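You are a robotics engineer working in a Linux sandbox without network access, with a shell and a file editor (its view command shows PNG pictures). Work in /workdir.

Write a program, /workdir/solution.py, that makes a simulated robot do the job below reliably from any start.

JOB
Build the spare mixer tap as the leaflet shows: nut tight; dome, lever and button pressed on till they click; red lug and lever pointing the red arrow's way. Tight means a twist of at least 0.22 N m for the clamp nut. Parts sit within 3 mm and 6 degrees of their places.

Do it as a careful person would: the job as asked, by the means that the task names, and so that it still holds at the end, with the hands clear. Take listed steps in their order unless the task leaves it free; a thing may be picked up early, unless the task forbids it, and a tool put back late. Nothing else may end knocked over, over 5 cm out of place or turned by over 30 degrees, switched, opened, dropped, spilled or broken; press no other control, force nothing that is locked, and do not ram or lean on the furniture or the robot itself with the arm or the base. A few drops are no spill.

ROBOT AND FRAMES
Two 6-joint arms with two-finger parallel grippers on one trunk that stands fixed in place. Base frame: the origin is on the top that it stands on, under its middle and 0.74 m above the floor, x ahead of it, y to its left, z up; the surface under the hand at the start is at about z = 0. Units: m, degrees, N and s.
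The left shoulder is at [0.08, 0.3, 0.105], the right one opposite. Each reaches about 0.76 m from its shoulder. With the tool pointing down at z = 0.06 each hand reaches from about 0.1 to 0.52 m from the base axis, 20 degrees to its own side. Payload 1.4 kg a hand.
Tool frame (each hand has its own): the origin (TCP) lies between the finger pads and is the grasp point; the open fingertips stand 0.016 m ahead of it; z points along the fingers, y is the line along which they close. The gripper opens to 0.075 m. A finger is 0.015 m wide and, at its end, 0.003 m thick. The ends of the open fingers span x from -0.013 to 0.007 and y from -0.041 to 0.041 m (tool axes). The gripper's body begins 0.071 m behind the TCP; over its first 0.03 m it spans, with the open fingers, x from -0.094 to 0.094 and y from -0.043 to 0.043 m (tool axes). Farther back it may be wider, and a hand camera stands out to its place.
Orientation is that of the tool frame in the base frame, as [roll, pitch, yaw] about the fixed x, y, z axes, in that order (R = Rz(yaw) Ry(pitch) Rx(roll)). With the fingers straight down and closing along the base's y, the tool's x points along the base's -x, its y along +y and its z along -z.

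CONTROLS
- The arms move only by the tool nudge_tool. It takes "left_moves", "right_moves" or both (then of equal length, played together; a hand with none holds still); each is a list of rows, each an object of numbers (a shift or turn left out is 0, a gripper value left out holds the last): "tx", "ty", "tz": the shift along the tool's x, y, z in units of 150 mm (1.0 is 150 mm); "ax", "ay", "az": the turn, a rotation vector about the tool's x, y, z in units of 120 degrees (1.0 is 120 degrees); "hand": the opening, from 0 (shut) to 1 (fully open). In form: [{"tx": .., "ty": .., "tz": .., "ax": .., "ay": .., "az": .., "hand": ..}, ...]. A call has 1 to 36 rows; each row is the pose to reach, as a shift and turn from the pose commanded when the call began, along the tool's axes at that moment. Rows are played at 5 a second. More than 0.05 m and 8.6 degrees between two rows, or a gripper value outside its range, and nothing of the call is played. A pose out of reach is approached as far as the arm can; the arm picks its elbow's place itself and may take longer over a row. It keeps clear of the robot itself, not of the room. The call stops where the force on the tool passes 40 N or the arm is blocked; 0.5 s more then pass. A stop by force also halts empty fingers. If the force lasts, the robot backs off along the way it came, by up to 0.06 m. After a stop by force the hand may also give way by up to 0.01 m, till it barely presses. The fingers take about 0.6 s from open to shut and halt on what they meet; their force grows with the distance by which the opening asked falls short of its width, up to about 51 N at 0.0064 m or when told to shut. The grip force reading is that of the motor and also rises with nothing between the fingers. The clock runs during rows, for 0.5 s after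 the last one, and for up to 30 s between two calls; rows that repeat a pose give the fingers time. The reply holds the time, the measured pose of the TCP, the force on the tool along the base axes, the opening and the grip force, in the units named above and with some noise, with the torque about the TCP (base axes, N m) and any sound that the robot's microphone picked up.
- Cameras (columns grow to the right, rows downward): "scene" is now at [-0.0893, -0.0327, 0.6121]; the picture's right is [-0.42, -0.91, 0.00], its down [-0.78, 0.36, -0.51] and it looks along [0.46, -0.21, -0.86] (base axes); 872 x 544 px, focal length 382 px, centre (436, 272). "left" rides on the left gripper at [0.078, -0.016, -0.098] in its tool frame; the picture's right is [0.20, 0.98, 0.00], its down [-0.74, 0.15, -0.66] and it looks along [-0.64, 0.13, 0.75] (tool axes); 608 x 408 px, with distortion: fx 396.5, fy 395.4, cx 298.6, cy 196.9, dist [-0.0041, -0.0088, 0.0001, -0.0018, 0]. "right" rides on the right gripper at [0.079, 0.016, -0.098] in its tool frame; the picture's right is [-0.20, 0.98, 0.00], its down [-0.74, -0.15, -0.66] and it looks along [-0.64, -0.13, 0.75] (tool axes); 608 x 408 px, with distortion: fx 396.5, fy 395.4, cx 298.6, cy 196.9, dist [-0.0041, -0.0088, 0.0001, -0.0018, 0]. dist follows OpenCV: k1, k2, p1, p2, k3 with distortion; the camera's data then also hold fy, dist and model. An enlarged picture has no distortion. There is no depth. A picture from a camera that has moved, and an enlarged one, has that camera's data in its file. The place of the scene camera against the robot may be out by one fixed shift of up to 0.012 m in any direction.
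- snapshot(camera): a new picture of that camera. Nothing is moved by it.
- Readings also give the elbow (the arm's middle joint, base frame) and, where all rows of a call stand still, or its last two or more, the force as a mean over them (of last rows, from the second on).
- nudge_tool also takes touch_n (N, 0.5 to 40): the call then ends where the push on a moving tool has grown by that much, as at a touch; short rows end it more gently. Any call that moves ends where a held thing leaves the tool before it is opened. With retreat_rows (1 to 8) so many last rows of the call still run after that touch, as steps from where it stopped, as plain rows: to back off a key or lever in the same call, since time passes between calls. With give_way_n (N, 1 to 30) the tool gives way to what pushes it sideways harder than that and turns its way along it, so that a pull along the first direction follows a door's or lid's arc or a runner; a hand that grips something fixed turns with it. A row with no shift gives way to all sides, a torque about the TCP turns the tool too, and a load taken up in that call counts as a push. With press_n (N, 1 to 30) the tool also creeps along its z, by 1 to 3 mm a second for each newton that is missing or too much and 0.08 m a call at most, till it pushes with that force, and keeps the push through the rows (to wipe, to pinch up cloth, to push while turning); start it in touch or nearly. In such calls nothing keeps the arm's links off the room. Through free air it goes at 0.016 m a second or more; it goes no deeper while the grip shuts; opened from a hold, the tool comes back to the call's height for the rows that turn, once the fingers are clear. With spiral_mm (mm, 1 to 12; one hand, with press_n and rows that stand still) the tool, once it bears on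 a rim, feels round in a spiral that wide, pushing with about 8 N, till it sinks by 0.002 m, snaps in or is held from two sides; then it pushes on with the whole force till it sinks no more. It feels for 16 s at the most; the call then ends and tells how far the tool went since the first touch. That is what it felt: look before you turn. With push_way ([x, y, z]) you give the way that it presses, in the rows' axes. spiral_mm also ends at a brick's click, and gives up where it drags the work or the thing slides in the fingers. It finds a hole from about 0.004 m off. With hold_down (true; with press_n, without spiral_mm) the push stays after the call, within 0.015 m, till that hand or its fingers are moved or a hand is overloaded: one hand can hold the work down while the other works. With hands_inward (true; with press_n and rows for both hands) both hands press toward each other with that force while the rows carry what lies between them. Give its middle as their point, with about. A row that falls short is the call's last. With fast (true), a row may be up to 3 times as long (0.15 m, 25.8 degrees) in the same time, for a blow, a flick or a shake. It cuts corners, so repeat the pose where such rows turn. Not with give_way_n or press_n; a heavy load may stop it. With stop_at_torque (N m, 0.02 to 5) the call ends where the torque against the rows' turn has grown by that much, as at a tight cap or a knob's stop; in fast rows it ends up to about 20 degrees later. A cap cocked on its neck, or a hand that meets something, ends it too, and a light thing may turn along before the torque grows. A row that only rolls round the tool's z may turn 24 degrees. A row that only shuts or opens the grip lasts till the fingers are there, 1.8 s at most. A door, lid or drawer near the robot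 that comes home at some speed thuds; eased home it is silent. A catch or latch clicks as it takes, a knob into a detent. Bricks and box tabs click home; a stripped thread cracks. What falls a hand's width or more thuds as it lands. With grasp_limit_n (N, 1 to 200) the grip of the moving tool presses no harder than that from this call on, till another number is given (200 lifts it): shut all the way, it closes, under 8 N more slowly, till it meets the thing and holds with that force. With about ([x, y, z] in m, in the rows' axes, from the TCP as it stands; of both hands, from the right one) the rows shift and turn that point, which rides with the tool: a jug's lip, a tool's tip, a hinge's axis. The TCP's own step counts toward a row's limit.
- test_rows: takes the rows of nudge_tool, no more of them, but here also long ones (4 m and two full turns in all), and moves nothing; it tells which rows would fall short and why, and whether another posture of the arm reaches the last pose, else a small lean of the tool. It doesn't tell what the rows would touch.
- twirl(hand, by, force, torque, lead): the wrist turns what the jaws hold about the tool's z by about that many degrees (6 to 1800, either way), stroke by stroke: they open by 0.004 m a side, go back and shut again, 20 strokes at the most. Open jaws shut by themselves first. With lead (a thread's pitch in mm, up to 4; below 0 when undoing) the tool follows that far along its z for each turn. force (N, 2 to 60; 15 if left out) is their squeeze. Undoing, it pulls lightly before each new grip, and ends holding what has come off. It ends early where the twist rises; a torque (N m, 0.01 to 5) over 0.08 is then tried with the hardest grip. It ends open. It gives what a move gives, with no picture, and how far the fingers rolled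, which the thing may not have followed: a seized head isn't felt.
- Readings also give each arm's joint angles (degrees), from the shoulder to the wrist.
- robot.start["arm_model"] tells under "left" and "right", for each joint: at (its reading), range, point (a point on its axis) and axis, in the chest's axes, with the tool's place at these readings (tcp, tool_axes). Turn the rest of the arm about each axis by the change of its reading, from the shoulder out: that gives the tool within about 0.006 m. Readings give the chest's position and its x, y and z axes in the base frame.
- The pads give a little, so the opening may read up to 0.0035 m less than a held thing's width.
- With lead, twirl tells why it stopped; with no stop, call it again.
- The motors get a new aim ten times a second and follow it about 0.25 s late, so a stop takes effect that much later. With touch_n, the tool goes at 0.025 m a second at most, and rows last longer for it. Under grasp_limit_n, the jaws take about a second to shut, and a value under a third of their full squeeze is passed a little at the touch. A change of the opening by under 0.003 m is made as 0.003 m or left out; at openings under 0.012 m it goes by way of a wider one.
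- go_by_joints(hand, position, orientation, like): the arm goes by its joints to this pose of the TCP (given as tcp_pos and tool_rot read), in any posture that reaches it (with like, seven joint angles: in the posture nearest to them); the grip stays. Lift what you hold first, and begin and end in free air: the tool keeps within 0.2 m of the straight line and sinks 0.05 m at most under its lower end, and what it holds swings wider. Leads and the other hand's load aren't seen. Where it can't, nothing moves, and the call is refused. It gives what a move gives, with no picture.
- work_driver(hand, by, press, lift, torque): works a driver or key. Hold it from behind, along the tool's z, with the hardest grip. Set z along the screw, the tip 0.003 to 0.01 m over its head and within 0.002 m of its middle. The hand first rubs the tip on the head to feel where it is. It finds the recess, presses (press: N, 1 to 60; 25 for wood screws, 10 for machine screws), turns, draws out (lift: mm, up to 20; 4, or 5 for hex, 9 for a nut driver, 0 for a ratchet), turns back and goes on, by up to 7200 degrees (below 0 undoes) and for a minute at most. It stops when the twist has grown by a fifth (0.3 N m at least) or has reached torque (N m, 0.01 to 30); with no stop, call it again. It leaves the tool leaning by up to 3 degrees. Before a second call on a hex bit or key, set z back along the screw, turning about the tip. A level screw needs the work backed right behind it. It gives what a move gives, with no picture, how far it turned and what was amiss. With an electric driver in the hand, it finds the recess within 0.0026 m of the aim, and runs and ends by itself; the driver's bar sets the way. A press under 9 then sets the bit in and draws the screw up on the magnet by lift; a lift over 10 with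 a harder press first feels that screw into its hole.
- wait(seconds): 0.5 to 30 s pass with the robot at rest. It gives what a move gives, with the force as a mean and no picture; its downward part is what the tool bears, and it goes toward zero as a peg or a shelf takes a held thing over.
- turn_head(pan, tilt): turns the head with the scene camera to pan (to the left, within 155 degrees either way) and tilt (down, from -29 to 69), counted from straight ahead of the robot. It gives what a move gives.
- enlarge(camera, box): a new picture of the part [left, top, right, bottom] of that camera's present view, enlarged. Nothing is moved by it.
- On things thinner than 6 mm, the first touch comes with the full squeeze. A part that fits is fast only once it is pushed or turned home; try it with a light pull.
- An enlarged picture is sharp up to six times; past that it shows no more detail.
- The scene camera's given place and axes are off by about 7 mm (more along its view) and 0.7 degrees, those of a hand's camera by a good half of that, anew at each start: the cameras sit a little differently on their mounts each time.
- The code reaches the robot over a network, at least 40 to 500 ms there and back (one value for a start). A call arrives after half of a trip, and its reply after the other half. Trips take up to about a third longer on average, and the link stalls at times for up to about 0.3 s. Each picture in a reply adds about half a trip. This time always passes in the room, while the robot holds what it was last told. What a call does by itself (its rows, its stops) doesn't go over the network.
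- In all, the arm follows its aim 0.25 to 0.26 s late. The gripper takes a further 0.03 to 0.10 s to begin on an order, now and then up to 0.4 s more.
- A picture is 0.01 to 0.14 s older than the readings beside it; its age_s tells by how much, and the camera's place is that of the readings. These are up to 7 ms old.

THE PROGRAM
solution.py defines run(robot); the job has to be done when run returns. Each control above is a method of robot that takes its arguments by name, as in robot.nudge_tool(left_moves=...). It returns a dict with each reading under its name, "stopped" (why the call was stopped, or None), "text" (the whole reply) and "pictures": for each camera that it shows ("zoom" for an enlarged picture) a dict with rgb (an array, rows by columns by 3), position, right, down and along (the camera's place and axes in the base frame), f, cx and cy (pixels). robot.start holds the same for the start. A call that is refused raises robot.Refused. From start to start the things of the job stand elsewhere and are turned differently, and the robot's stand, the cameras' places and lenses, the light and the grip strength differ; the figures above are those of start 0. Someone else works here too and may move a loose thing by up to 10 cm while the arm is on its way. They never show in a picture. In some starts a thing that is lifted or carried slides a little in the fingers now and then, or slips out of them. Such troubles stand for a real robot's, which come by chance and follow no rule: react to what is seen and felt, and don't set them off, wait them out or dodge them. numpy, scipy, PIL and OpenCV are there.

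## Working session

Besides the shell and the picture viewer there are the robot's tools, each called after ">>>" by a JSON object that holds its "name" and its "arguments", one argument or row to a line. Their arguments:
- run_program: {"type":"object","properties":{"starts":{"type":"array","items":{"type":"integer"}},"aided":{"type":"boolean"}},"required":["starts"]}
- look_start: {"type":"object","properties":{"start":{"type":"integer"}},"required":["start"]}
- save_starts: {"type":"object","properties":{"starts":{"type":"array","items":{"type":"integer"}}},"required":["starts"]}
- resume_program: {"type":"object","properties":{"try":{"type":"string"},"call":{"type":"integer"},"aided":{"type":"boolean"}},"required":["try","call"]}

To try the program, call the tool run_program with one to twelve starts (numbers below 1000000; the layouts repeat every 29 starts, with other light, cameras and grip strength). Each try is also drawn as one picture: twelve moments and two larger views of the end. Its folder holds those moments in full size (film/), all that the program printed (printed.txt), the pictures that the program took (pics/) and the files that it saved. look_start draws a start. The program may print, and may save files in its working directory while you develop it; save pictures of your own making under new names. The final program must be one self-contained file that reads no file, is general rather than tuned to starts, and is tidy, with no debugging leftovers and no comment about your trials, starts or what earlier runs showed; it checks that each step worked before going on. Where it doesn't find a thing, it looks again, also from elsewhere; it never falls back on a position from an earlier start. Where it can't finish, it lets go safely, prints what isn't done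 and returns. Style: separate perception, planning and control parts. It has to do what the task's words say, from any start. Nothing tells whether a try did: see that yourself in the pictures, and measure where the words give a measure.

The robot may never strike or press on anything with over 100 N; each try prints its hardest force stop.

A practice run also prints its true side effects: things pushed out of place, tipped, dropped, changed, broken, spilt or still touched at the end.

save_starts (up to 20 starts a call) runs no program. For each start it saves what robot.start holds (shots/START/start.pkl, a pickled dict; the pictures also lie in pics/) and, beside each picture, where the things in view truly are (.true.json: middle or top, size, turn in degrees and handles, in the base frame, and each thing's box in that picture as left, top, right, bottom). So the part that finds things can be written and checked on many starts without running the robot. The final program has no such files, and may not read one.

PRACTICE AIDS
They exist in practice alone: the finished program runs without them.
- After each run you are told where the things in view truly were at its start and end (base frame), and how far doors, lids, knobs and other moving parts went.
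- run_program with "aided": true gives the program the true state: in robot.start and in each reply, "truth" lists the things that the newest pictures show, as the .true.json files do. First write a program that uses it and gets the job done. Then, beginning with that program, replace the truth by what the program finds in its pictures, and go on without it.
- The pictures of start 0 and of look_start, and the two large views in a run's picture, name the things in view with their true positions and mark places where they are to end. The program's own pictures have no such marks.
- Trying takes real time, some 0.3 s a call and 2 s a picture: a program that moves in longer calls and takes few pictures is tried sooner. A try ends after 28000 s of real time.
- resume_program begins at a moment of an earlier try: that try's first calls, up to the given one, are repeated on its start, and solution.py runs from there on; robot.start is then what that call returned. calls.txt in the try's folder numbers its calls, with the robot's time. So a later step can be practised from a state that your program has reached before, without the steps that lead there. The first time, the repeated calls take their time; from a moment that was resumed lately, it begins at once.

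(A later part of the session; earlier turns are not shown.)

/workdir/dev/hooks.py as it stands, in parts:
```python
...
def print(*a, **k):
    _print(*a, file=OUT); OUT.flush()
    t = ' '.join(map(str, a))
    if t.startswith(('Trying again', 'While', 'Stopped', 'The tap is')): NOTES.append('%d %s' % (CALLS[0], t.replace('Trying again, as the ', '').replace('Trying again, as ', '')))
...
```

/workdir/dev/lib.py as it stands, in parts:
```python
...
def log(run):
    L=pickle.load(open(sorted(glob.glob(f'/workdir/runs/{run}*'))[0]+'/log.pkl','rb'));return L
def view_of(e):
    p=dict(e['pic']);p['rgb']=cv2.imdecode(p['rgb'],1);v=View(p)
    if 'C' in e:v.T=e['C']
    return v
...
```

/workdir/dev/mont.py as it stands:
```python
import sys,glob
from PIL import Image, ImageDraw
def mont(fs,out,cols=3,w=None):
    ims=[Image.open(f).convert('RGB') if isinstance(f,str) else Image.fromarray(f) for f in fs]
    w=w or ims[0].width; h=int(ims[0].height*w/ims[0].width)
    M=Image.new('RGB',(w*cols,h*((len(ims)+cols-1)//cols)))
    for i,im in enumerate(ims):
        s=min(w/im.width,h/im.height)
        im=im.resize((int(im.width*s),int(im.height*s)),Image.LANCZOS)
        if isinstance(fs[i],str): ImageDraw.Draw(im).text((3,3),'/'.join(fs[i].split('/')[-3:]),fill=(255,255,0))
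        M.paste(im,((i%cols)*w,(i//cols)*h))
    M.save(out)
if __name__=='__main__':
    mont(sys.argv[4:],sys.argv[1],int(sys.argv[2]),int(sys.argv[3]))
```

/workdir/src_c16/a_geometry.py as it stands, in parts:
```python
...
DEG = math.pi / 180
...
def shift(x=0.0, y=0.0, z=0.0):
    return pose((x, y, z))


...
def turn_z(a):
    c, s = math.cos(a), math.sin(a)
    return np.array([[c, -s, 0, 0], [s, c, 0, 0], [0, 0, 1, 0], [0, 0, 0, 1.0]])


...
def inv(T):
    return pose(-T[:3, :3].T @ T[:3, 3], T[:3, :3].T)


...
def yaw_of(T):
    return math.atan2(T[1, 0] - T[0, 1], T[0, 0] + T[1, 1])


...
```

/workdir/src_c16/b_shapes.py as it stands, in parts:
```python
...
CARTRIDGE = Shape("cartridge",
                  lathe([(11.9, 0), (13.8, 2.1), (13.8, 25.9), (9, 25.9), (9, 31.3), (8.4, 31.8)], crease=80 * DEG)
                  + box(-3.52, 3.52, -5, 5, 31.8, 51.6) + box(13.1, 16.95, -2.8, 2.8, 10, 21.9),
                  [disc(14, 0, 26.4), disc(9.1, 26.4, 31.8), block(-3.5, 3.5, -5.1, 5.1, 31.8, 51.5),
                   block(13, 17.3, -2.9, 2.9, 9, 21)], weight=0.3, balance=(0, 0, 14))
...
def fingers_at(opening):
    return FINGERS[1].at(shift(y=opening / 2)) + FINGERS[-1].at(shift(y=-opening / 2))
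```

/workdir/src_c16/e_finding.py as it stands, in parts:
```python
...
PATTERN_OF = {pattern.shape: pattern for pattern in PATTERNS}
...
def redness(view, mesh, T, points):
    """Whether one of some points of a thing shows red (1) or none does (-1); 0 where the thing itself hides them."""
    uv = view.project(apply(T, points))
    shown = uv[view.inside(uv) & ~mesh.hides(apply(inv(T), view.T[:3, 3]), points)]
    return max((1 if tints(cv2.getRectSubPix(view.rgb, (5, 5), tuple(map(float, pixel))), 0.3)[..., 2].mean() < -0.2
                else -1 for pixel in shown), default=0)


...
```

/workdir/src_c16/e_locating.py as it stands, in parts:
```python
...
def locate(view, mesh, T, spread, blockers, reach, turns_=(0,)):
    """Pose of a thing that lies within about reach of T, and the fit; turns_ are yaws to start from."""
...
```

View /tmp/m.png

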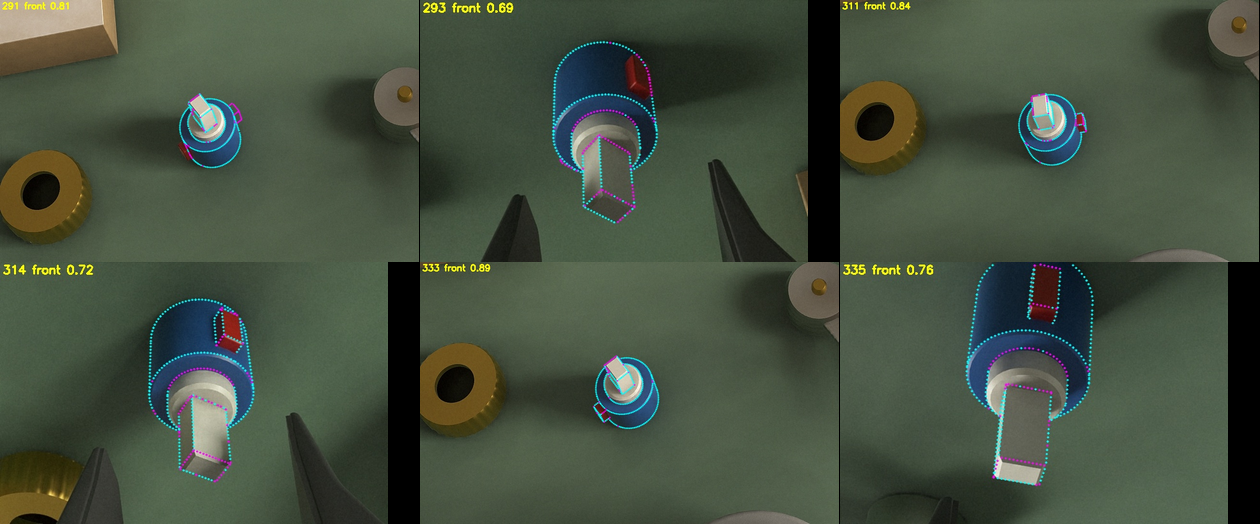

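```bash
cd /workdir/dev; cat > t18.py <<'E'
from lib import *
L=log('041_start129')
pat=PATTERN_OF[CARTRIDGE]
for n,T in ((291,shift(.155,.05,0)@turn_z(120*DEG)),(293,shift(.1554,.0503,0)@turn_z(-60*DEG))):
    e=[e for e in L if e['n']==n][0];v=view_of(e)
    bl=[] if e['side']=='scene' else [(fingers_at(e['opening']),inv(e['mount']))]
    spread=[.006,.006,.002,.006,.006,.4] if bl else [.008,.008,.008,.015,.015,.01/CARTRIDGE.radius]
    for front in pat.fronts:
        Tf,fit=locate(v,CARTRIDGE.mesh,T@front,spread,bl,.012 if bl else .008,pat.turns)
        print(n,round(yaw_of(T@front)/DEG),'->',round(yaw_of(Tf)/DEG),(Tf[:3,3]*1e3).round(1),fit.count,'%.2f'%fit.support,round(fit.count*fit.support),redness(v,CARTRIDGE.mesh,Tf,pat.mark))
E
python t18.py; sed -n 60,196p ../src/c_vision.py
```

```text
291 120 -> 120 [153.5  49.8   4.9] 295 0.88 258 -1
291 150 -> 137 [153.5  49.8   4.6] 230 0.69 159 1
291 180 -> -171 [153.6  49.8   4.6] 233 0.70 163 -1
291 -150 -> -146 [153.5  49.8   4.8] 213 0.64 136 -1
291 -120 -> -129 [153.4  49.7   5. ] 219 0.65 143 -1
291 -90 -> -75 [153.5  49.7   4.8] 241 0.74 178 0
291 -60 -> -60 [153.6  49.8   4.6] 269 0.81 217 0
291 -30 -> -26 [153.4  49.7   5. ] 210 0.65 137 0
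291 0 -> 10 [153.5  49.8   4.7] 238 0.76 181 0
291 30 -> 11 [153.5  49.8   4.8] 227 0.73 165 0
291 60 -> 50 [153.4  49.7   5.1] 224 0.70 157 0
291 90 -> 99 [153.5  49.7   4.8] 230 0.69 159 0
293 -60 -> -60 [154.6  47.8  -0.7] 216 0.69 149 0
293 -30 -> -48 [154.3  48.   -0.4] 200 0.65 131 0
293 0 -> 7 [154.4  47.9  -0.5] 189 0.61 116 0
293 30 -> 49 [154.3  48.   -0.3] 188 0.57 108 0
293 60 -> 49 [154.3  48.   -0.3] 184 0.56 103 0
293 90 -> 120 [154.6  47.8  -0.7] 238 0.72 171 -1
293 120 -> 120 [154.6  47.8  -0.7] 238 0.72 171 -1
293 150 -> 143 [154.3  48.   -0.3] 169 0.48 81 -1
293 180 -> 177 [154.4  48.   -0.4] 181 0.52 93 -1
293 -150 -> -145 [154.3  48.   -0.3] 159 0.48 77 -1
293 -120 -> -131 [154.3  48.   -0.4] 173 0.52 89 -1
293 -90 -> -60 [154.6  47.8  -0.7] 217 0.69 150 0
        nx, ny = normals[:, 0, None, None], normals[:, 1, None, None]
        across = np.linalg.norm(sx * nx + sy * ny, axis=2)
        along = np.linalg.norm(sx * ny - sy * nx, axis=2)[:, 1:-1]
        before, here, after = across[:, :-2], across[:, 1:-1], across[:, 2:]
        peak = (here >= before) & (here > after)
        offsets = steps[1:-1] + np.where(peak, 0.5 * (before - after) / np.minimum(before - 2 * here + after, -1e-6), 0)
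        clear = np.maximum(here - 1.5 * along - grain, 0)
        return offsets, peak * clear / (clear + 4 * grain)


class Trace:
    """Points on the visible outline of a mesh at pose T (camera frame), evenly spaced in the picture."""

    def __init__(self, view, mesh, T, blockers=(), count=260):
        eye = inv(T)[:3, 3]
        pairs = mesh.outline(eye)
        ends = apply(T, mesh.vertices[pairs])
        ahead = (ends[:, :, 2] > 0.02).any(1)
        pairs, ends = pairs[ahead], ends[ahead]
        depth = np.maximum(ends[:, :, 2].mean(1), 0.05)
        span = np.linalg.norm(np.cross(ends[:, 1] - ends[:, 0], unit(ends.mean(1))), axis=1) / depth * view.focal[0]
        total = np.r_[0, np.cumsum(span)]
        spacing = min(max(total[-1] / (1.6 * count), 1.5), 9.0)
        marks = np.arange(spacing / 2, total[-1], spacing)
        k = np.searchsorted(total, marks) - 1
        self.pairs, self.share = pairs[k], ((marks - total[k]) / span[k])[:, None]
        points = apply(T, self.points(mesh))
        keep = view.inside(view.pixels(points)) & (points[:, 2] > 0.02)
        for other, where in ((mesh, T), *blockers):
            back = inv(where)
            if keep.any():
                keep[keep] = ~other.hides(back[:3, 3], apply(back, points[keep]))
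        self.pairs, self.share, points = self.pairs[keep], self.share[keep], points[keep]
        self.uv = view.pixels(points)
        run = unit(mesh.vertices[self.pairs[:, 1]] - mesh.vertices[self.pairs[:, 0]]) @ T[:3, :3].T
        tangents = unit(view.pixels(points + 1e-4 * run) - self.uv)
        self.normals = np.c_[-tangents[:, 1], tangents[:, 0]]
        self.spacing = spacing

    def points(self, mesh):
        return mesh.vertices[self.pairs[:, 0]] * (1 - self.share) + mesh.vertices[self.pairs[:, 1]] * self.share


class Fit:
    """Adjusts parameters until the outlines of meshes lie on the edges in pictures.

    scene(x) gives (view, mesh, pose in the camera's frame) for each thing to be matched; spread is how far
    each parameter is expected to lie from zero; blockers are (mesh, pose) that only hide things, by view if
    there are several.
    """

    def __init__(self, scene, spread, blockers=(), start=None):
        self.scene, self.spread, self.blockers = scene, np.array(spread, float), blockers
        self.x = np.zeros(len(spread)) if start is None else np.array(start, float)
        self.information = np.diag(self.spread ** -2)
        self.support, self.supports, self.count = 0.0, [], 0
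        self.traces, self.hits = [], []

    def coverage(self):
        """Length and share of the first outline that was found, where lines that fall together count once."""
        if not self.count:
            return 0.0, 0.0
        cell = max(4.0, self.traces[0].spacing)
        hit, whole = (len(np.unique(uv // cell, axis=0)) for uv in (self.traces[0].uv[self.hits[0]], self.traces[0].uv))
        return hit * cell, hit / whole

    def merit(self):
        return math.prod(self.coverage()) * self.support

    def _linearise(self):
        things = self.scene(self.x)
        traces = [Trace(view, mesh, T, self.blockers[view] if isinstance(self.blockers, dict) else self.blockers)
                  for view, mesh, T in things]
        columns = []
        for step in np.eye(len(self.x)) * 1e-5:
            columns.append(np.vstack([view.pixels(apply(T, trace.points(mesh))) - trace.uv
                                      for (view, mesh, T), trace in zip(self.scene(self.x + step), traces)]) / 1e-5)
        return things, traces, np.stack(columns, -1)

    def slide(self, reach):
        """Finds the shift in the (one) picture that best lays the outlines on its edges, and takes it up."""
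        things, traces, motion = self._linearise()
        if len(motion) < 12:
            return self
        gx, gy, grain = things[0][0].slopes()
        scale = max(1, int(reach / 22))
        size = np.sqrt((gx ** 2 + gy ** 2).sum(2))
        weight = 1 / (size + 5 * grain) ** 2
        field = np.dstack([((gx ** 2 - gy ** 2).sum(2)) * weight, 2 * (gx * gy).sum(2) * weight])
        field = cv2.GaussianBlur(field, (0, 0), 0.8 + 0.7 * scale)[::scale, ::scale]
        r = int(reach / scale) + 1
        field = np.pad(field, ((r, r + 1), (r, r + 1), (0, 0)))
        uv = np.round(np.vstack([t.uv for t in traces]) / scale).astype(int)
        nx, ny = np.vstack([t.normals for t in traces]).T
        score = np.zeros((2 * r + 1, 2 * r + 1), np.float32)
        for (u, v), way in zip(uv, np.c_[nx * nx - ny * ny, 2 * nx * ny].astype(np.float32)):
            score += field[v:v + 2 * r + 1, u:u + 2 * r + 1] @ way
        rows, cols = np.mgrid[-r:r + 1, -r:r + 1]
        best = np.unravel_index(np.argmax(score * (1 - 0.15 * (rows ** 2 + cols ** 2) / r ** 2)), score.shape)
        J = motion.reshape(-1, len(self.x))
        wanted = np.tile([cols[best] * scale, rows[best] * scale], len(uv))
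        self.x += np.linalg.solve(J.T @ J / len(J) + np.diag(self.spread ** -2), J.T @ wanted / len(J))
        return self

    def settle(self, reach=6.0, finest=0.7):
        """Draws the outlines onto the nearest edges, first loosely and then tightly."""
        prior = np.diag(self.spread ** -2)
        width = reach / 2
        while True:
            things, traces, motion = self._linearise()
            if len(motion) < 12:
                self.support, self.supports, self.count = 0.0, [0.0] * len(things), 0
                return self
            J = np.einsum("nk,nkp->np", np.vstack([t.normals for t in traces]), motion)
            found = [view.edges_across(t.uv, t.normals, int(3 * width + 2)) for (view, _, _), t in zip(things, traces)
                     if len(t.uv)]
            offsets, strength = (np.vstack(f) for f in zip(*found))
            step = np.zeros(len(self.x))
            for sigma in np.maximum(width * np.array([1, 1, 0.85, 0.7, 0.6, 0.5]), finest):
                miss = offsets - (J @ step)[:, None]
                odds = strength * np.exp(-0.5 * (miss / sigma) ** 2)
                trust = odds / (odds.sum(1, keepdims=True) + 0.12)
                weight = trust.sum(1) / (sigma ** 2 * 12)
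                self.information = J.T @ (J * weight[:, None]) + prior
                pull = J.T @ ((trust * miss).sum(1) / (sigma ** 2 * 12)) - prior @ (self.x + step)
                step += np.linalg.solve(self.information, pull)
            self.x += step
            if width <= 1.5 * finest:
                break
            width *= 0.55
        miss = np.abs(offsets - (J @ step)[:, None])
        hit = ((miss < 1.8 * finest) & (strength > 0.2)).any(1)
        parts = np.split(hit, np.cumsum([len(t.uv) for t in traces])[:-1])
        self.support, self.count = float(hit.mean()), int(hit.sum())
        self.supports = [float(p.mean()) if len(p) else 0.0 for p in parts]
        self.traces, self.hits = traces, parts
        return self
```

```bash
cd /workdir; wc -l src/*.py; cat dev/t18.py; ls runs | tail -20
```

```text
   185 src/a_geometry.py
   186 src/b_shapes.py
   196 src/c_vision.py
   187 src/d_kinematics.py
   330 src/e_finding.py
   155 src/e_locating.py
   805 src/f_planning.py
   251 src/g_control.py
   438 src/h_skills.py
   265 src/i_survey.py
   207 src/j_job.py
  3205 total
from lib import *
L=log('041_start129')
pat=PATTERN_OF[CARTRIDGE]
for n,T in ((291,shift(.155,.05,0)@turn_z(120*DEG)),(293,shift(.1554,.0503,0)@turn_z(-60*DEG))):
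    e=[e for e in L if e['n']==n][0];v=view_of(e)
    bl=[] if e['side']=='scene' else [(fingers_at(e['opening']),inv(e['mount']))]
    spread=[.006,.006,.002,.006,.006,.4] if bl else [.008,.008,.008,.015,.015,.01/CARTRIDGE.radius]
    for front in pat.fronts:
        Tf,fit=locate(v,CARTRIDGE.mesh,T@front,spread,bl,.012 if bl else .008,pat.turns)
        print(n,round(yaw_of(T@front)/DEG),'->',round(yaw_of(Tf)/DEG),(Tf[:3,3]*1e3).round(1),fit.count,'%.2f'%fit.support,round(fit.count*fit.support),redness(v,CARTRIDGE.mesh,Tf,pat.mark))
038_start118
038_start119
038_start120
038_start121
038_start122
039_start123
039_start124
039_start125
039_start126
039_start127
039_start128
039_start129
039_start130
039_start131
039_start132
039_start133
039_start141
040_start125
041_start129
042_start132
```

```bash
cd /workdir; cat src/e_finding.py
```

```text
# ======================================================================================
# PERCEPTION: finding things on the mat by their colours
# ======================================================================================

# Warmth (log red over blue) and greenness of each paint against the mat under the same light, and their spreads.
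PAINTS = {"mat": (0, 0, 0.16, 0.055), "grey": (0.08, -0.16, 0.15, 0.055), "wood": (0.62, -0.1, 0.2, 0.07),
          "brass": (1.0, 0.1, 0.28, 0.09), "red": (1.15, -0.6, 0.4, 0.22), "blue": (-0.65, -0.16, 0.25, 0.1)}
CELL, TABLE_CORNER, TABLE_CELLS = 0.003, np.array([-0.3, -1.0]), (420, 668)
CORNERS = np.vstack([np.eye(3), -np.eye(3)])
FIXTURES = (BOARD, LEAFLET, STAND, REST)


def lattice(xs, ys, z):
    return np.array([(x, y, z) for x in xs for y in ys], float)


def circle(radius, z, count=10):
    a = np.arange(count) * 2 * math.pi / count
    return np.c_[radius * np.cos(a), radius * np.sin(a), np.full(count, z)]


def rim(x0, x1, half_width, z):
    """Points along the four sides of a rectangle."""
    along, across = np.linspace(x0, x1, 6)[1:-1], np.linspace(-half_width, half_width, 6)[1:-1]
    return np.vstack([lattice(along, (-half_width, half_width), z), lattice((x0, x1), across, z)])


class Pattern:
    """How a thing is told from the mat. Each form is an attitude in which it may lie, with the paints at groups of
    points (millimetres) on it and round it; period is the yaw in degrees over which they differ. Its edges, or a
    red mark, then have to tell between as many yaws as it has fronts; least is the share of them that must show.
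    After a fall it may also lie with one of its ups on top: directions in its frame as (tilt, heading) in degrees."""

    def __init__(self, shape, forms, period=1, fronts=1, mark=None, count=1, least=0.5, ups=()):
        self.shape, self.forms, self.count, self.least = shape, forms, count, least
        self.lies = [turn_z(yaw * DEG) @ turn_y(-tilt * DEG) @ turn_z(-heading * DEG) for tilt, heading in ((0, 0), *ups)
                     for yaw in range(0, 360 if tilt % 180 else period, 30 if shape.radius < 0.04 else 15)]
        self.round, pitch = period == fronts == 1, 7.5 if shape.radius > 0.1 else 15
        self.yaws = np.arange(0, period, pitch) * DEG
        self.turns = np.array([0, -0.4, 0.4] if period > 1 else [0]) * pitch * DEG
        self.fronts = [pose(shape.middle) @ turn_z(k * 2 * math.pi / fronts) @ pose(-shape.middle) for k in range(fronts)]
        self.mark = None if mark is None else np.array(mark, float) * MM

    def nearest(self, T, expected):
        """The pose T, for a round thing turned about its axis to suit another pose."""
        return T @ turn_z(yaw_of(inv(T) @ expected)) if self.round else T


def form(on, around, attitude=np.eye(4)):
    return attitude, *([(paint, np.array(points, float) * MM) for paint, points in groups] for groups in (on, around))


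def plate_forms(paint, top):
    return [form([(paint, lattice((-17, 17), (-108, -75, -42, 42, 75, 108), top))],
                 [("not grey", lattice((-40, 40), (-90, -30, 30, 90), top)),
                  ("not grey", lattice((-10, 10), (-138, 138), top))], shift(z=height * MM)) for height in (14, 0)]


def spout_form(height, roll, pitch):
    attitude = shift(z=height * MM) @ turn_x(roll * DEG) @ turn_y(pitch * DEG)
    path, level = np.array(SPOUT_PATH), attitude[:2, :3]
    x, z = (np.interp(np.arange(0.8, 8, 0.6) ** 1.6 / 8 ** 0.6, np.arange(len(path)), c) for c in path.T[:2])
    along = np.c_[x, 0 * x, z]
    ahead = unit(level @ (along[5] - along[0])) @ level
    aside = np.cross(attitude[2, :3], ahead)
    hub = [(0, 0, 21) + 46 * (ahead * math.cos(a) + aside * math.sin(a)) for a in np.arange(90, 271, 45) * DEG]
    return form([("grey", along), ("grey", np.vstack([circle(22, z, 6) for z in (10, 34)]))],
                [("not grey", np.vstack([along[:8] + 30 * aside, along[:8] - 30 * aside])),
                 ("not grey", np.vstack([hub, along[-3] + 42 * ahead]))], attitude)


BOARD_PATTERN = Pattern(BOARD, [form([("light", lattice((-66, -35, 35, 66), (-135, -70, 70, 135), DECK)),
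                                      ("brass", [(0, 0, z) for z in (50, 62, 80, 90)])],
                                     [("not grey", rim(-94, 94, 164, DECK))])], 180, fronts=2, mark=[(60, 0, DECK + 0.3)])
PATTERNS = [
    Pattern(LEAFLET, [form([("grey", lattice((-88 + 0.58 * z,), (-195, -100, 0, 100, 195), z + 8)) for z in (3, 45)],
                           [("mat", lattice((-110,), (-190, -100, 0, 100, 190), 0)),
                            *(("mat", lattice((-90, -70, -50), (side * 228,), 12)) for side in (-1, 1))])], 360),
    Pattern(STAND, [form([("wood", lattice((-26, 30, 80, 130, 184), (-26, 0, 26), 14))],
                         [("not wood", rim(-48, 206, 50, 14))])], 180, fronts=2),
    Pattern(REST, [form([("wood", points) for points in shown], [("not wood", lattice((-100, -12, 12, 100), (-88, 88), 12))])
                   for shown in ((lattice((-80, -10, 0, 10, 80), (-62, 62), 12), lattice((0,), (-40, -20, 0, 20, 40), 5)),
                                 (lattice((-80, -60, -40, 40, 60, 80), (-62, 62), 12),))], 180, least=0.27),
    Pattern(PLATE, plate_forms("light", 11), 180),
    Pattern(GASKET, plate_forms("dark", 4), 180),
    Pattern(SPOUT, [spout_form(*lie) for lie in ((14, 0, 0), (18, 0, 17), (12.3, 0, 30), (20, 45, 30), (20, -45, 30),
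                                                 (25, 92, 30), (25, -92, 30))], 360, ups=((90, 92), (90, -92), (152, 0))),
    Pattern(NUT, [form([("brass", circle(16, 16))], [("not brass", circle(34, 10))])], ups=((90, 0), (180, 0))),
    Pattern(CARTRIDGE, [form([("blue", np.vstack([circle(7, 9, 5), circle(11, 22, 5)]))], [("not blue", circle(30, 12))])],
            fronts=12, mark=[(15.8, 0, 21.1), (16.9, 0, 16)], ups=((90, 0), (90, 125), (90, -125))),
    Pattern(BUTTON, [form([("red", circle(4, 8, 5))], [("mat", circle(20, 5))])], ups=((90, 0), (180, 0))),
    Pattern(LEVER, [form([("grey", circle(11, 20, 8)), ("grey", [(x, 0, 12 + 0.3 * x) for x in (28, 38, 48, 58)])],
                         [("not grey", circle(32, 12)[2:9]), ("not grey", lattice((42, 58), (-20, 20), 26))])], 360,
            ups=((90, 101), (90, -101), (115, 95), (115, -95), (156, 78), (156, -78), (175, 0))),
    Pattern(DOME, [form([("grey", np.vstack([circle(17, 24), circle(20, 12)]))], [("not grey", circle(40, 13))])],
            ups=((93, 0), (180, 0))),
    Pattern(RING, [form([("light", circle(21.5, 6, 14))], [("mat", circle(6, 4, 4)), ("mat", circle(34, 4, 14))])], count=2)]
PATTERN_OF = {pattern.shape: pattern for pattern in PATTERNS}


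def likeness(form_, T, sample):
    """How well the paints suit a form at pose T, from 0 to 1; sample gives a paint's likelihood at a point."""
    return math.prod((sum(sample(paint, p) for p in apply(T, points)) / len(points) + 0.03) ** (0.5 / len(groups))
                     for groups in form_[1:] for paint, points in groups)


def tints(rgb, blur):
    """Brightness, warmth and greenness of a picture's colours, as logarithms."""
    r, g, b = np.moveaxis(np.log(cv2.GaussianBlur(rgb.astype(np.float32), (0, 0), blur) + 8), -1, 0)
    return np.stack([(r + g + b) / 3, r - b, g - (r + b) / 2], -1)


def redness(view, mesh, T, points):
    """Whether one of some points of a thing shows red (1) or none does (-1); 0 where the thing itself hides them."""
    uv = view.project(apply(T, points))
    shown = uv[view.inside(uv) & ~mesh.hides(apply(inv(T), view.T[:3, 3]), points)]
    return max((1 if tints(cv2.getRectSubPix(view.rgb, (5, 5), tuple(map(float, pixel))), 0.3)[..., 2].mean() < -0.2
                else -1 for pixel in shown), default=0)


class Chart:
    """A view sorted into paints, and which of its pixels are taken up by what is known already."""

    def __init__(self, view):
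        self.view, self.least = view, 0.62
        tint = tints(view.rgb, 0.6)
        green = cv2.erode(((tint[..., 2] > 0.1) & (np.abs(tint[..., 1] - 0.08) < 0.42)).astype(np.float32), None)
        small = cv2.resize(np.dstack([tint * green[..., None], green]), None, fx=0.25, fy=0.25,
                           interpolation=cv2.INTER_AREA)
        mat = cv2.resize(sum(weight * cv2.GaussianBlur(small, (0, 0), blur) for blur, weight in
                             ((2, 1), (6, 0.1), (20, 0.01), (60, 0.001))), (view.width, view.height))
        mat = mat[..., :3] / (mat[..., 3:] + 1e-12)
        bright, warm, greenness = np.moveaxis(tint - mat, -1, 0)
        vivid = 0.18 / np.clip(mat[..., 2], 0.12, 0.24)
        odds = {name: np.exp(-0.5 * (((warm * vivid - w) / dw) ** 2 + ((greenness * vivid - g) / dg) ** 2))
                for name, (w, g, dw, dg) in PAINTS.items()}
        total = sum(odds.values()) + 0.004
        self.paints = {name: value / total for name, value in odds.items()}
        self.paints["light"] = self.paints["grey"] * np.clip(0.5 + 3 * (bright - 0.05), 0, 1)
        self.paints["dark"] = self.paints["grey"] - self.paints["light"]
        self.ground = view.on_plane(np.dstack(np.mgrid[:view.height, :view.width][::-1]), 0)[..., :2]
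        self.hidden = np.linalg.norm(self.ground, axis=2) > 2.5

    def cover(self, outlines, nearest=0.015):
        """Mask of the convex hulls of sets of points, as far as they lie ahead of the camera."""
        mask = np.zeros(self.hidden.shape, np.uint8)
        for points in outlines:
            points = apply(inv(self.view.T), points)
            ahead, behind = points[points[:, 2] > nearest], points[points[:, 2] <= nearest, None]
            cuts = ahead + (behind - ahead) * (ahead[:, 2:] - nearest) / (ahead[:, 2:] - behind[..., 2:])
            if len(ahead):
                corners = np.round(self.view.pixels(np.vstack([ahead, *cuts]))).astype(np.int32)
                cv2.fillConvexPoly(mask, cv2.convexHull(corners), 1)
        return mask

    def hide(self, mesh, T):
        faces = apply(T, mesh.vertices)[mesh.faces[mesh.facing(apply(inv(T), self.view.T[:3, 3]))]]
        self.hidden |= cv2.dilate(self.cover(faces), None) > 0

    def hide_robot(self, solids):
        """Hides the large patches within the rough outline of the robot, but not small things beside it."""
        eye = self.view.T[:3, 3]
        rough = self.cover(skin_of(solid) for solid in solids if norm(solid[0][:3, 3] - eye) > 0.15)
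        patches = cv2.connectedComponents(rough & (self.paints["mat"] < 0.5), connectivity=4)[1]
        pixel_areas = (((self.ground - eye[:2]) ** 2).sum(2) + eye[2] ** 2) / self.view.focal[0] ** 2
        self.hidden |= (patches > 0) & (np.bincount(patches.ravel(), pixel_areas.ravel())[patches] > 0.067 ** 2)

    def keep_changes(self, before):
        """Takes for mat all that looks as it did in an earlier view from the same place."""
        change = tints(self.view.rgb, 0.8) - tints(before.rgb, 0.8)
        changed = np.clip((np.linalg.norm(change - np.median(change, axis=(0, 1)), axis=2) - 0.05) / 0.06, 0, 1)
        self.paints = {name: changed * paint + (name == "mat") * (1 - changed) for name, paint in self.paints.items()}
        self.least = 0.48

    def hide_beyond(self, borders):
        self.hidden |= (self.ground @ borders[:, :2].T + borders[:, 2] > -0.01).any(2)

    def shows(self, points, paint=None):
        """Which of the points are in plain view, and have that paint if one is given."""
        points = apply(inv(self.view.T), points)
        uv = self.view.pixels(points)
        seen = self.view.inside(uv) & (points[:, 2] > 0.02)
        pixels = tuple(np.round(uv[seen]).astype(int).T[::-1])
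        seen[seen] = ~self.hidden[pixels] & (paint is None or self.paints[paint][pixels] > 0.5)
        return seen

    @staticmethod
    def unknown(paint):
        """What counts for a paint where it cannot be seen."""
        return 0.55 if paint.startswith(("not", "mat")) else 0.3

    def image(self, paint):
        """How likely a paint is at each pixel."""
        name = paint.removeprefix("not ")
        return np.where(self.hidden, self.unknown(paint), self.paints[name] if name == paint else 1 - self.paints[name])

    def layer(self, paint, height):
        """The same for each cell of the table, at that height."""
        back, (fx, fy), (cx, cy) = inv(self.view.T), self.view.focal, self.view.centre
        plane = np.c_[back[:3, 0] * CELL, back[:3, 1] * CELL, apply(back, np.r_[TABLE_CORNER, height])]
        return cv2.warpPerspective(self.image(paint).astype(np.float32),
                                   np.array([[fx, 0, cx], [0, fy, cy], [0, 0, 1]]) @ plane, TABLE_CELLS,
                                   flags=cv2.INTER_LINEAR | cv2.WARP_INVERSE_MAP, borderValue=self.unknown(paint))

    def match(self, pattern, T):
        """How well the paints suit the thing at this pose."""
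        image = functools.cache(self.image)

        def sample(paint, point):
            uv = self.view.project(point)
            return image(paint)[round(uv[1]), round(uv[0])] if self.view.inside(uv) else self.unknown(paint)

        return max(likeness(form_, T, sample) for form_ in pattern.forms)

    def mat_points(self):
        """Points on the borders of the mat as far as it shows."""
        green = cv2.morphologyEx((self.layer("mat", 0) > 0.7).astype(np.uint8), cv2.MORPH_OPEN, np.ones((7, 7)))
        patches = [c[:, 0] for c in cv2.findContours(green, cv2.RETR_EXTERNAL, cv2.CHAIN_APPROX_SIMPLE)[0]
                   if cv2.contourArea(c) * CELL ** 2 > 0.004]
        return np.vstack([np.zeros((0, 2)), *patches]) * CELL + TABLE_CORNER

    def search(self, pattern):
        """Yields, the likeliest place first, the poses in which the thing may lie there."""
        (width, height), pad, scores, yaws = TABLE_CELLS, 110, [], []

        @functools.cache
        def layer(paint, level):
            return np.pad(self.layer(paint, level * 0.004), pad)

        def sample(paint, point):
            x, y = pad + np.round(point[:2] / CELL).astype(int)
            return layer(paint, round(point[2] / 0.004))[y:y + height, x:x + width]

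        def centred(T):
            return shift(*-apply(T, pattern.shape.middle)[:2]) @ T

        for form_ in pattern.forms:
            maps = np.array([likeness(form_, centred(turn_z(yaw) @ form_[0]), sample) for yaw in pattern.yaws])
            scores.append(maps.max(0))
            yaws.append(maps.argmax(0))
        scores = np.array(scores)
        while scores.max() > self.least:
            _, row, column = np.unravel_index(scores.argmax(), scores.shape)
            near = np.hypot(*np.ogrid[-row:height - row, -column:width - column]) * CELL < 0.012 + pattern.shape.radius / 3
            poses = []
            for score, yaw, form_ in zip(scores * near, yaws, pattern.forms):
                row, column = np.unravel_index(score.argmax(), score.shape)
                if score.max() > scores.max() - 0.12:
                    poses.append(shift(*TABLE_CORNER + (column * CELL, row * CELL))
                                 @ centred(turn_z(pattern.yaws[yaw[row, column]]) @ form_[0]))
            yield poses, scores.max()
            scores[:, near] = 0


def best_front(view, pattern, poses, spread, blockers, reach):
    """Fits a thing from each of these poses, turned to each of its fronts; gives the best pose and its fit."""
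    found, mesh = [], pattern.shape.mesh
    for T in poses:
        for front in pattern.fronts:
            T_fit, fit = locate(view, mesh, T @ front, spread, blockers, reach, pattern.turns)
            red = 0 if pattern.mark is None else redness(view, mesh, T_fit, pattern.mark)
            found.append((fit.count * fit.support * 1.3 ** red, T_fit, fit))
    return max(found, key=lambda entry: entry[0])[1:]


def shake(view, shape, T, fit, blockers, reach):
    """Tries a poor fit again from other attitudes, as a fallen part may lie askew; gives the best pose and its fit."""
    chance, middle = np.random.default_rng(0), pose(shape.middle)
    mesh, found = shape.mesh.at(inv(middle)), (T, fit)
    for _ in range(20):
        if not 0.2 < found[1].support < 0.68:
            break
        start = moved(found[0] @ middle, np.r_[0, 0, 0, chance.normal(0, 7 * DEG, 3)])
        other, trial = locate(view, mesh, start, [0.015] * 3 + [0.2] * 3, blockers, reach)
        if trial.merit() > 1.05 * found[1].merit():
            found = other @ inv(middle), trial
    return found if found[1].support > max(0.55, fit.support + 0.1) else (T, fit)


def grounded(shape, T, eye, supports):
    """The pose near T, along the line of sight, at which a thing rests on the mat or on one of these solids."""
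    middle = apply(T, shape.middle)
    if tilt_of(T) < 2.5 * DEG:
        T = pose(middle) @ turn_z(yaw_of(T)) @ pose(-shape.middle)
    drops = np.arange(-0.05, 0.03, 0.0005)
    shifts = np.outer(drops, (middle - eye) / (eye - middle)[2])
    supports = [(where, half - (0.003, 0.003, 0), max(0, rounding - 0.003)) for where, half, rounding in supports]
    points = apply(T, np.vstack([skin_of(solid, 0.005) for solid in shape.solids])) + shifts[:, None]
    gaps = np.minimum(points[..., 2], distance(supports, points)).min(1)
    return pose(shifts[np.argmin((drops / 0.007) ** 2 + np.minimum(gaps / 0.0005, 4.5) ** 2)]) @ T


def best_lie(view, pattern, poses, blockers, reach):
    """Fits a part that has tumbled to near one of these poses; gives the best pose and its fit."""
    shape, balance = pattern.shape, pose(pattern.shape.balance)
    mesh, spread = shape.mesh.at(inv(balance)), [reach, reach, 0.008, 0.05, 0.05, 0.2]
    places = {round(T[2, 3] / 0.016): pose(apply(T, shape.balance)) for T in reversed(poses)}.values()
    T, fit = max((locate(view, mesh, place @ lie, spread, blockers, reach) for place in places for lie in pattern.lies),
                 key=lambda found: found[1].merit() * (1.04 if tilt_of(found[0]) < 20 * DEG else 1))
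    if pattern.mark is None:
        return T @ inv(balance), fit
    return best_front(view, pattern, [T @ inv(balance)], [0.002] * 3 + [0.1] * 3, blockers, 0.003)


def identify(view, pattern, poses, blockers, supports, fallen):
    """The best of these poses for a thing after fitting it to the edges of a close view, and the fit. A part that may
    have fallen is tried in all the ways in which it can lie."""
    shape = pattern.shape
    reach, tilt = min(0.02, 0.006 + shape.radius / 12), 0.12 if shape is SPOUT else 0.015
    spread = [reach, reach, 0.008, tilt, tilt, 1e-4 if pattern.round else 0.01 / shape.radius]
    T, fit = best_front(view, pattern, poses, spread, blockers, reach)
    if shape in FIXTURES:
        ray = apply(T, shape.middle) - view.T[:3, 3]
        return pose(T[:3, 3] - ray * T[2, 3] / ray[2]) @ turn_z(yaw_of(T)), fit
    if fallen:
        other, trial = best_lie(view, pattern, poses, blockers, 0.009 + shape.radius / 4)
        if trial.merit() > 1.04 * fit.merit():
            T, fit = other, trial
    if fallen or shape is SPOUT:
        T, fit = shake(view, shape, T, fit, blockers, reach)
    return grounded(shape, T, view.T[:3, 3], supports), fit


def mat_borders(points):
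    """The rectangle round points of the mat, as four (outward x, outward y, minus distance from the origin)."""
    corners = cv2.boxPoints(cv2.minAreaRect(points.astype(np.float32))).astype(float)
    outward = unit((corners + np.roll(corners, 1, axis=0)) / 2 - corners.mean(0))
    return np.c_[outward, -(outward * corners).sum(1)]
```

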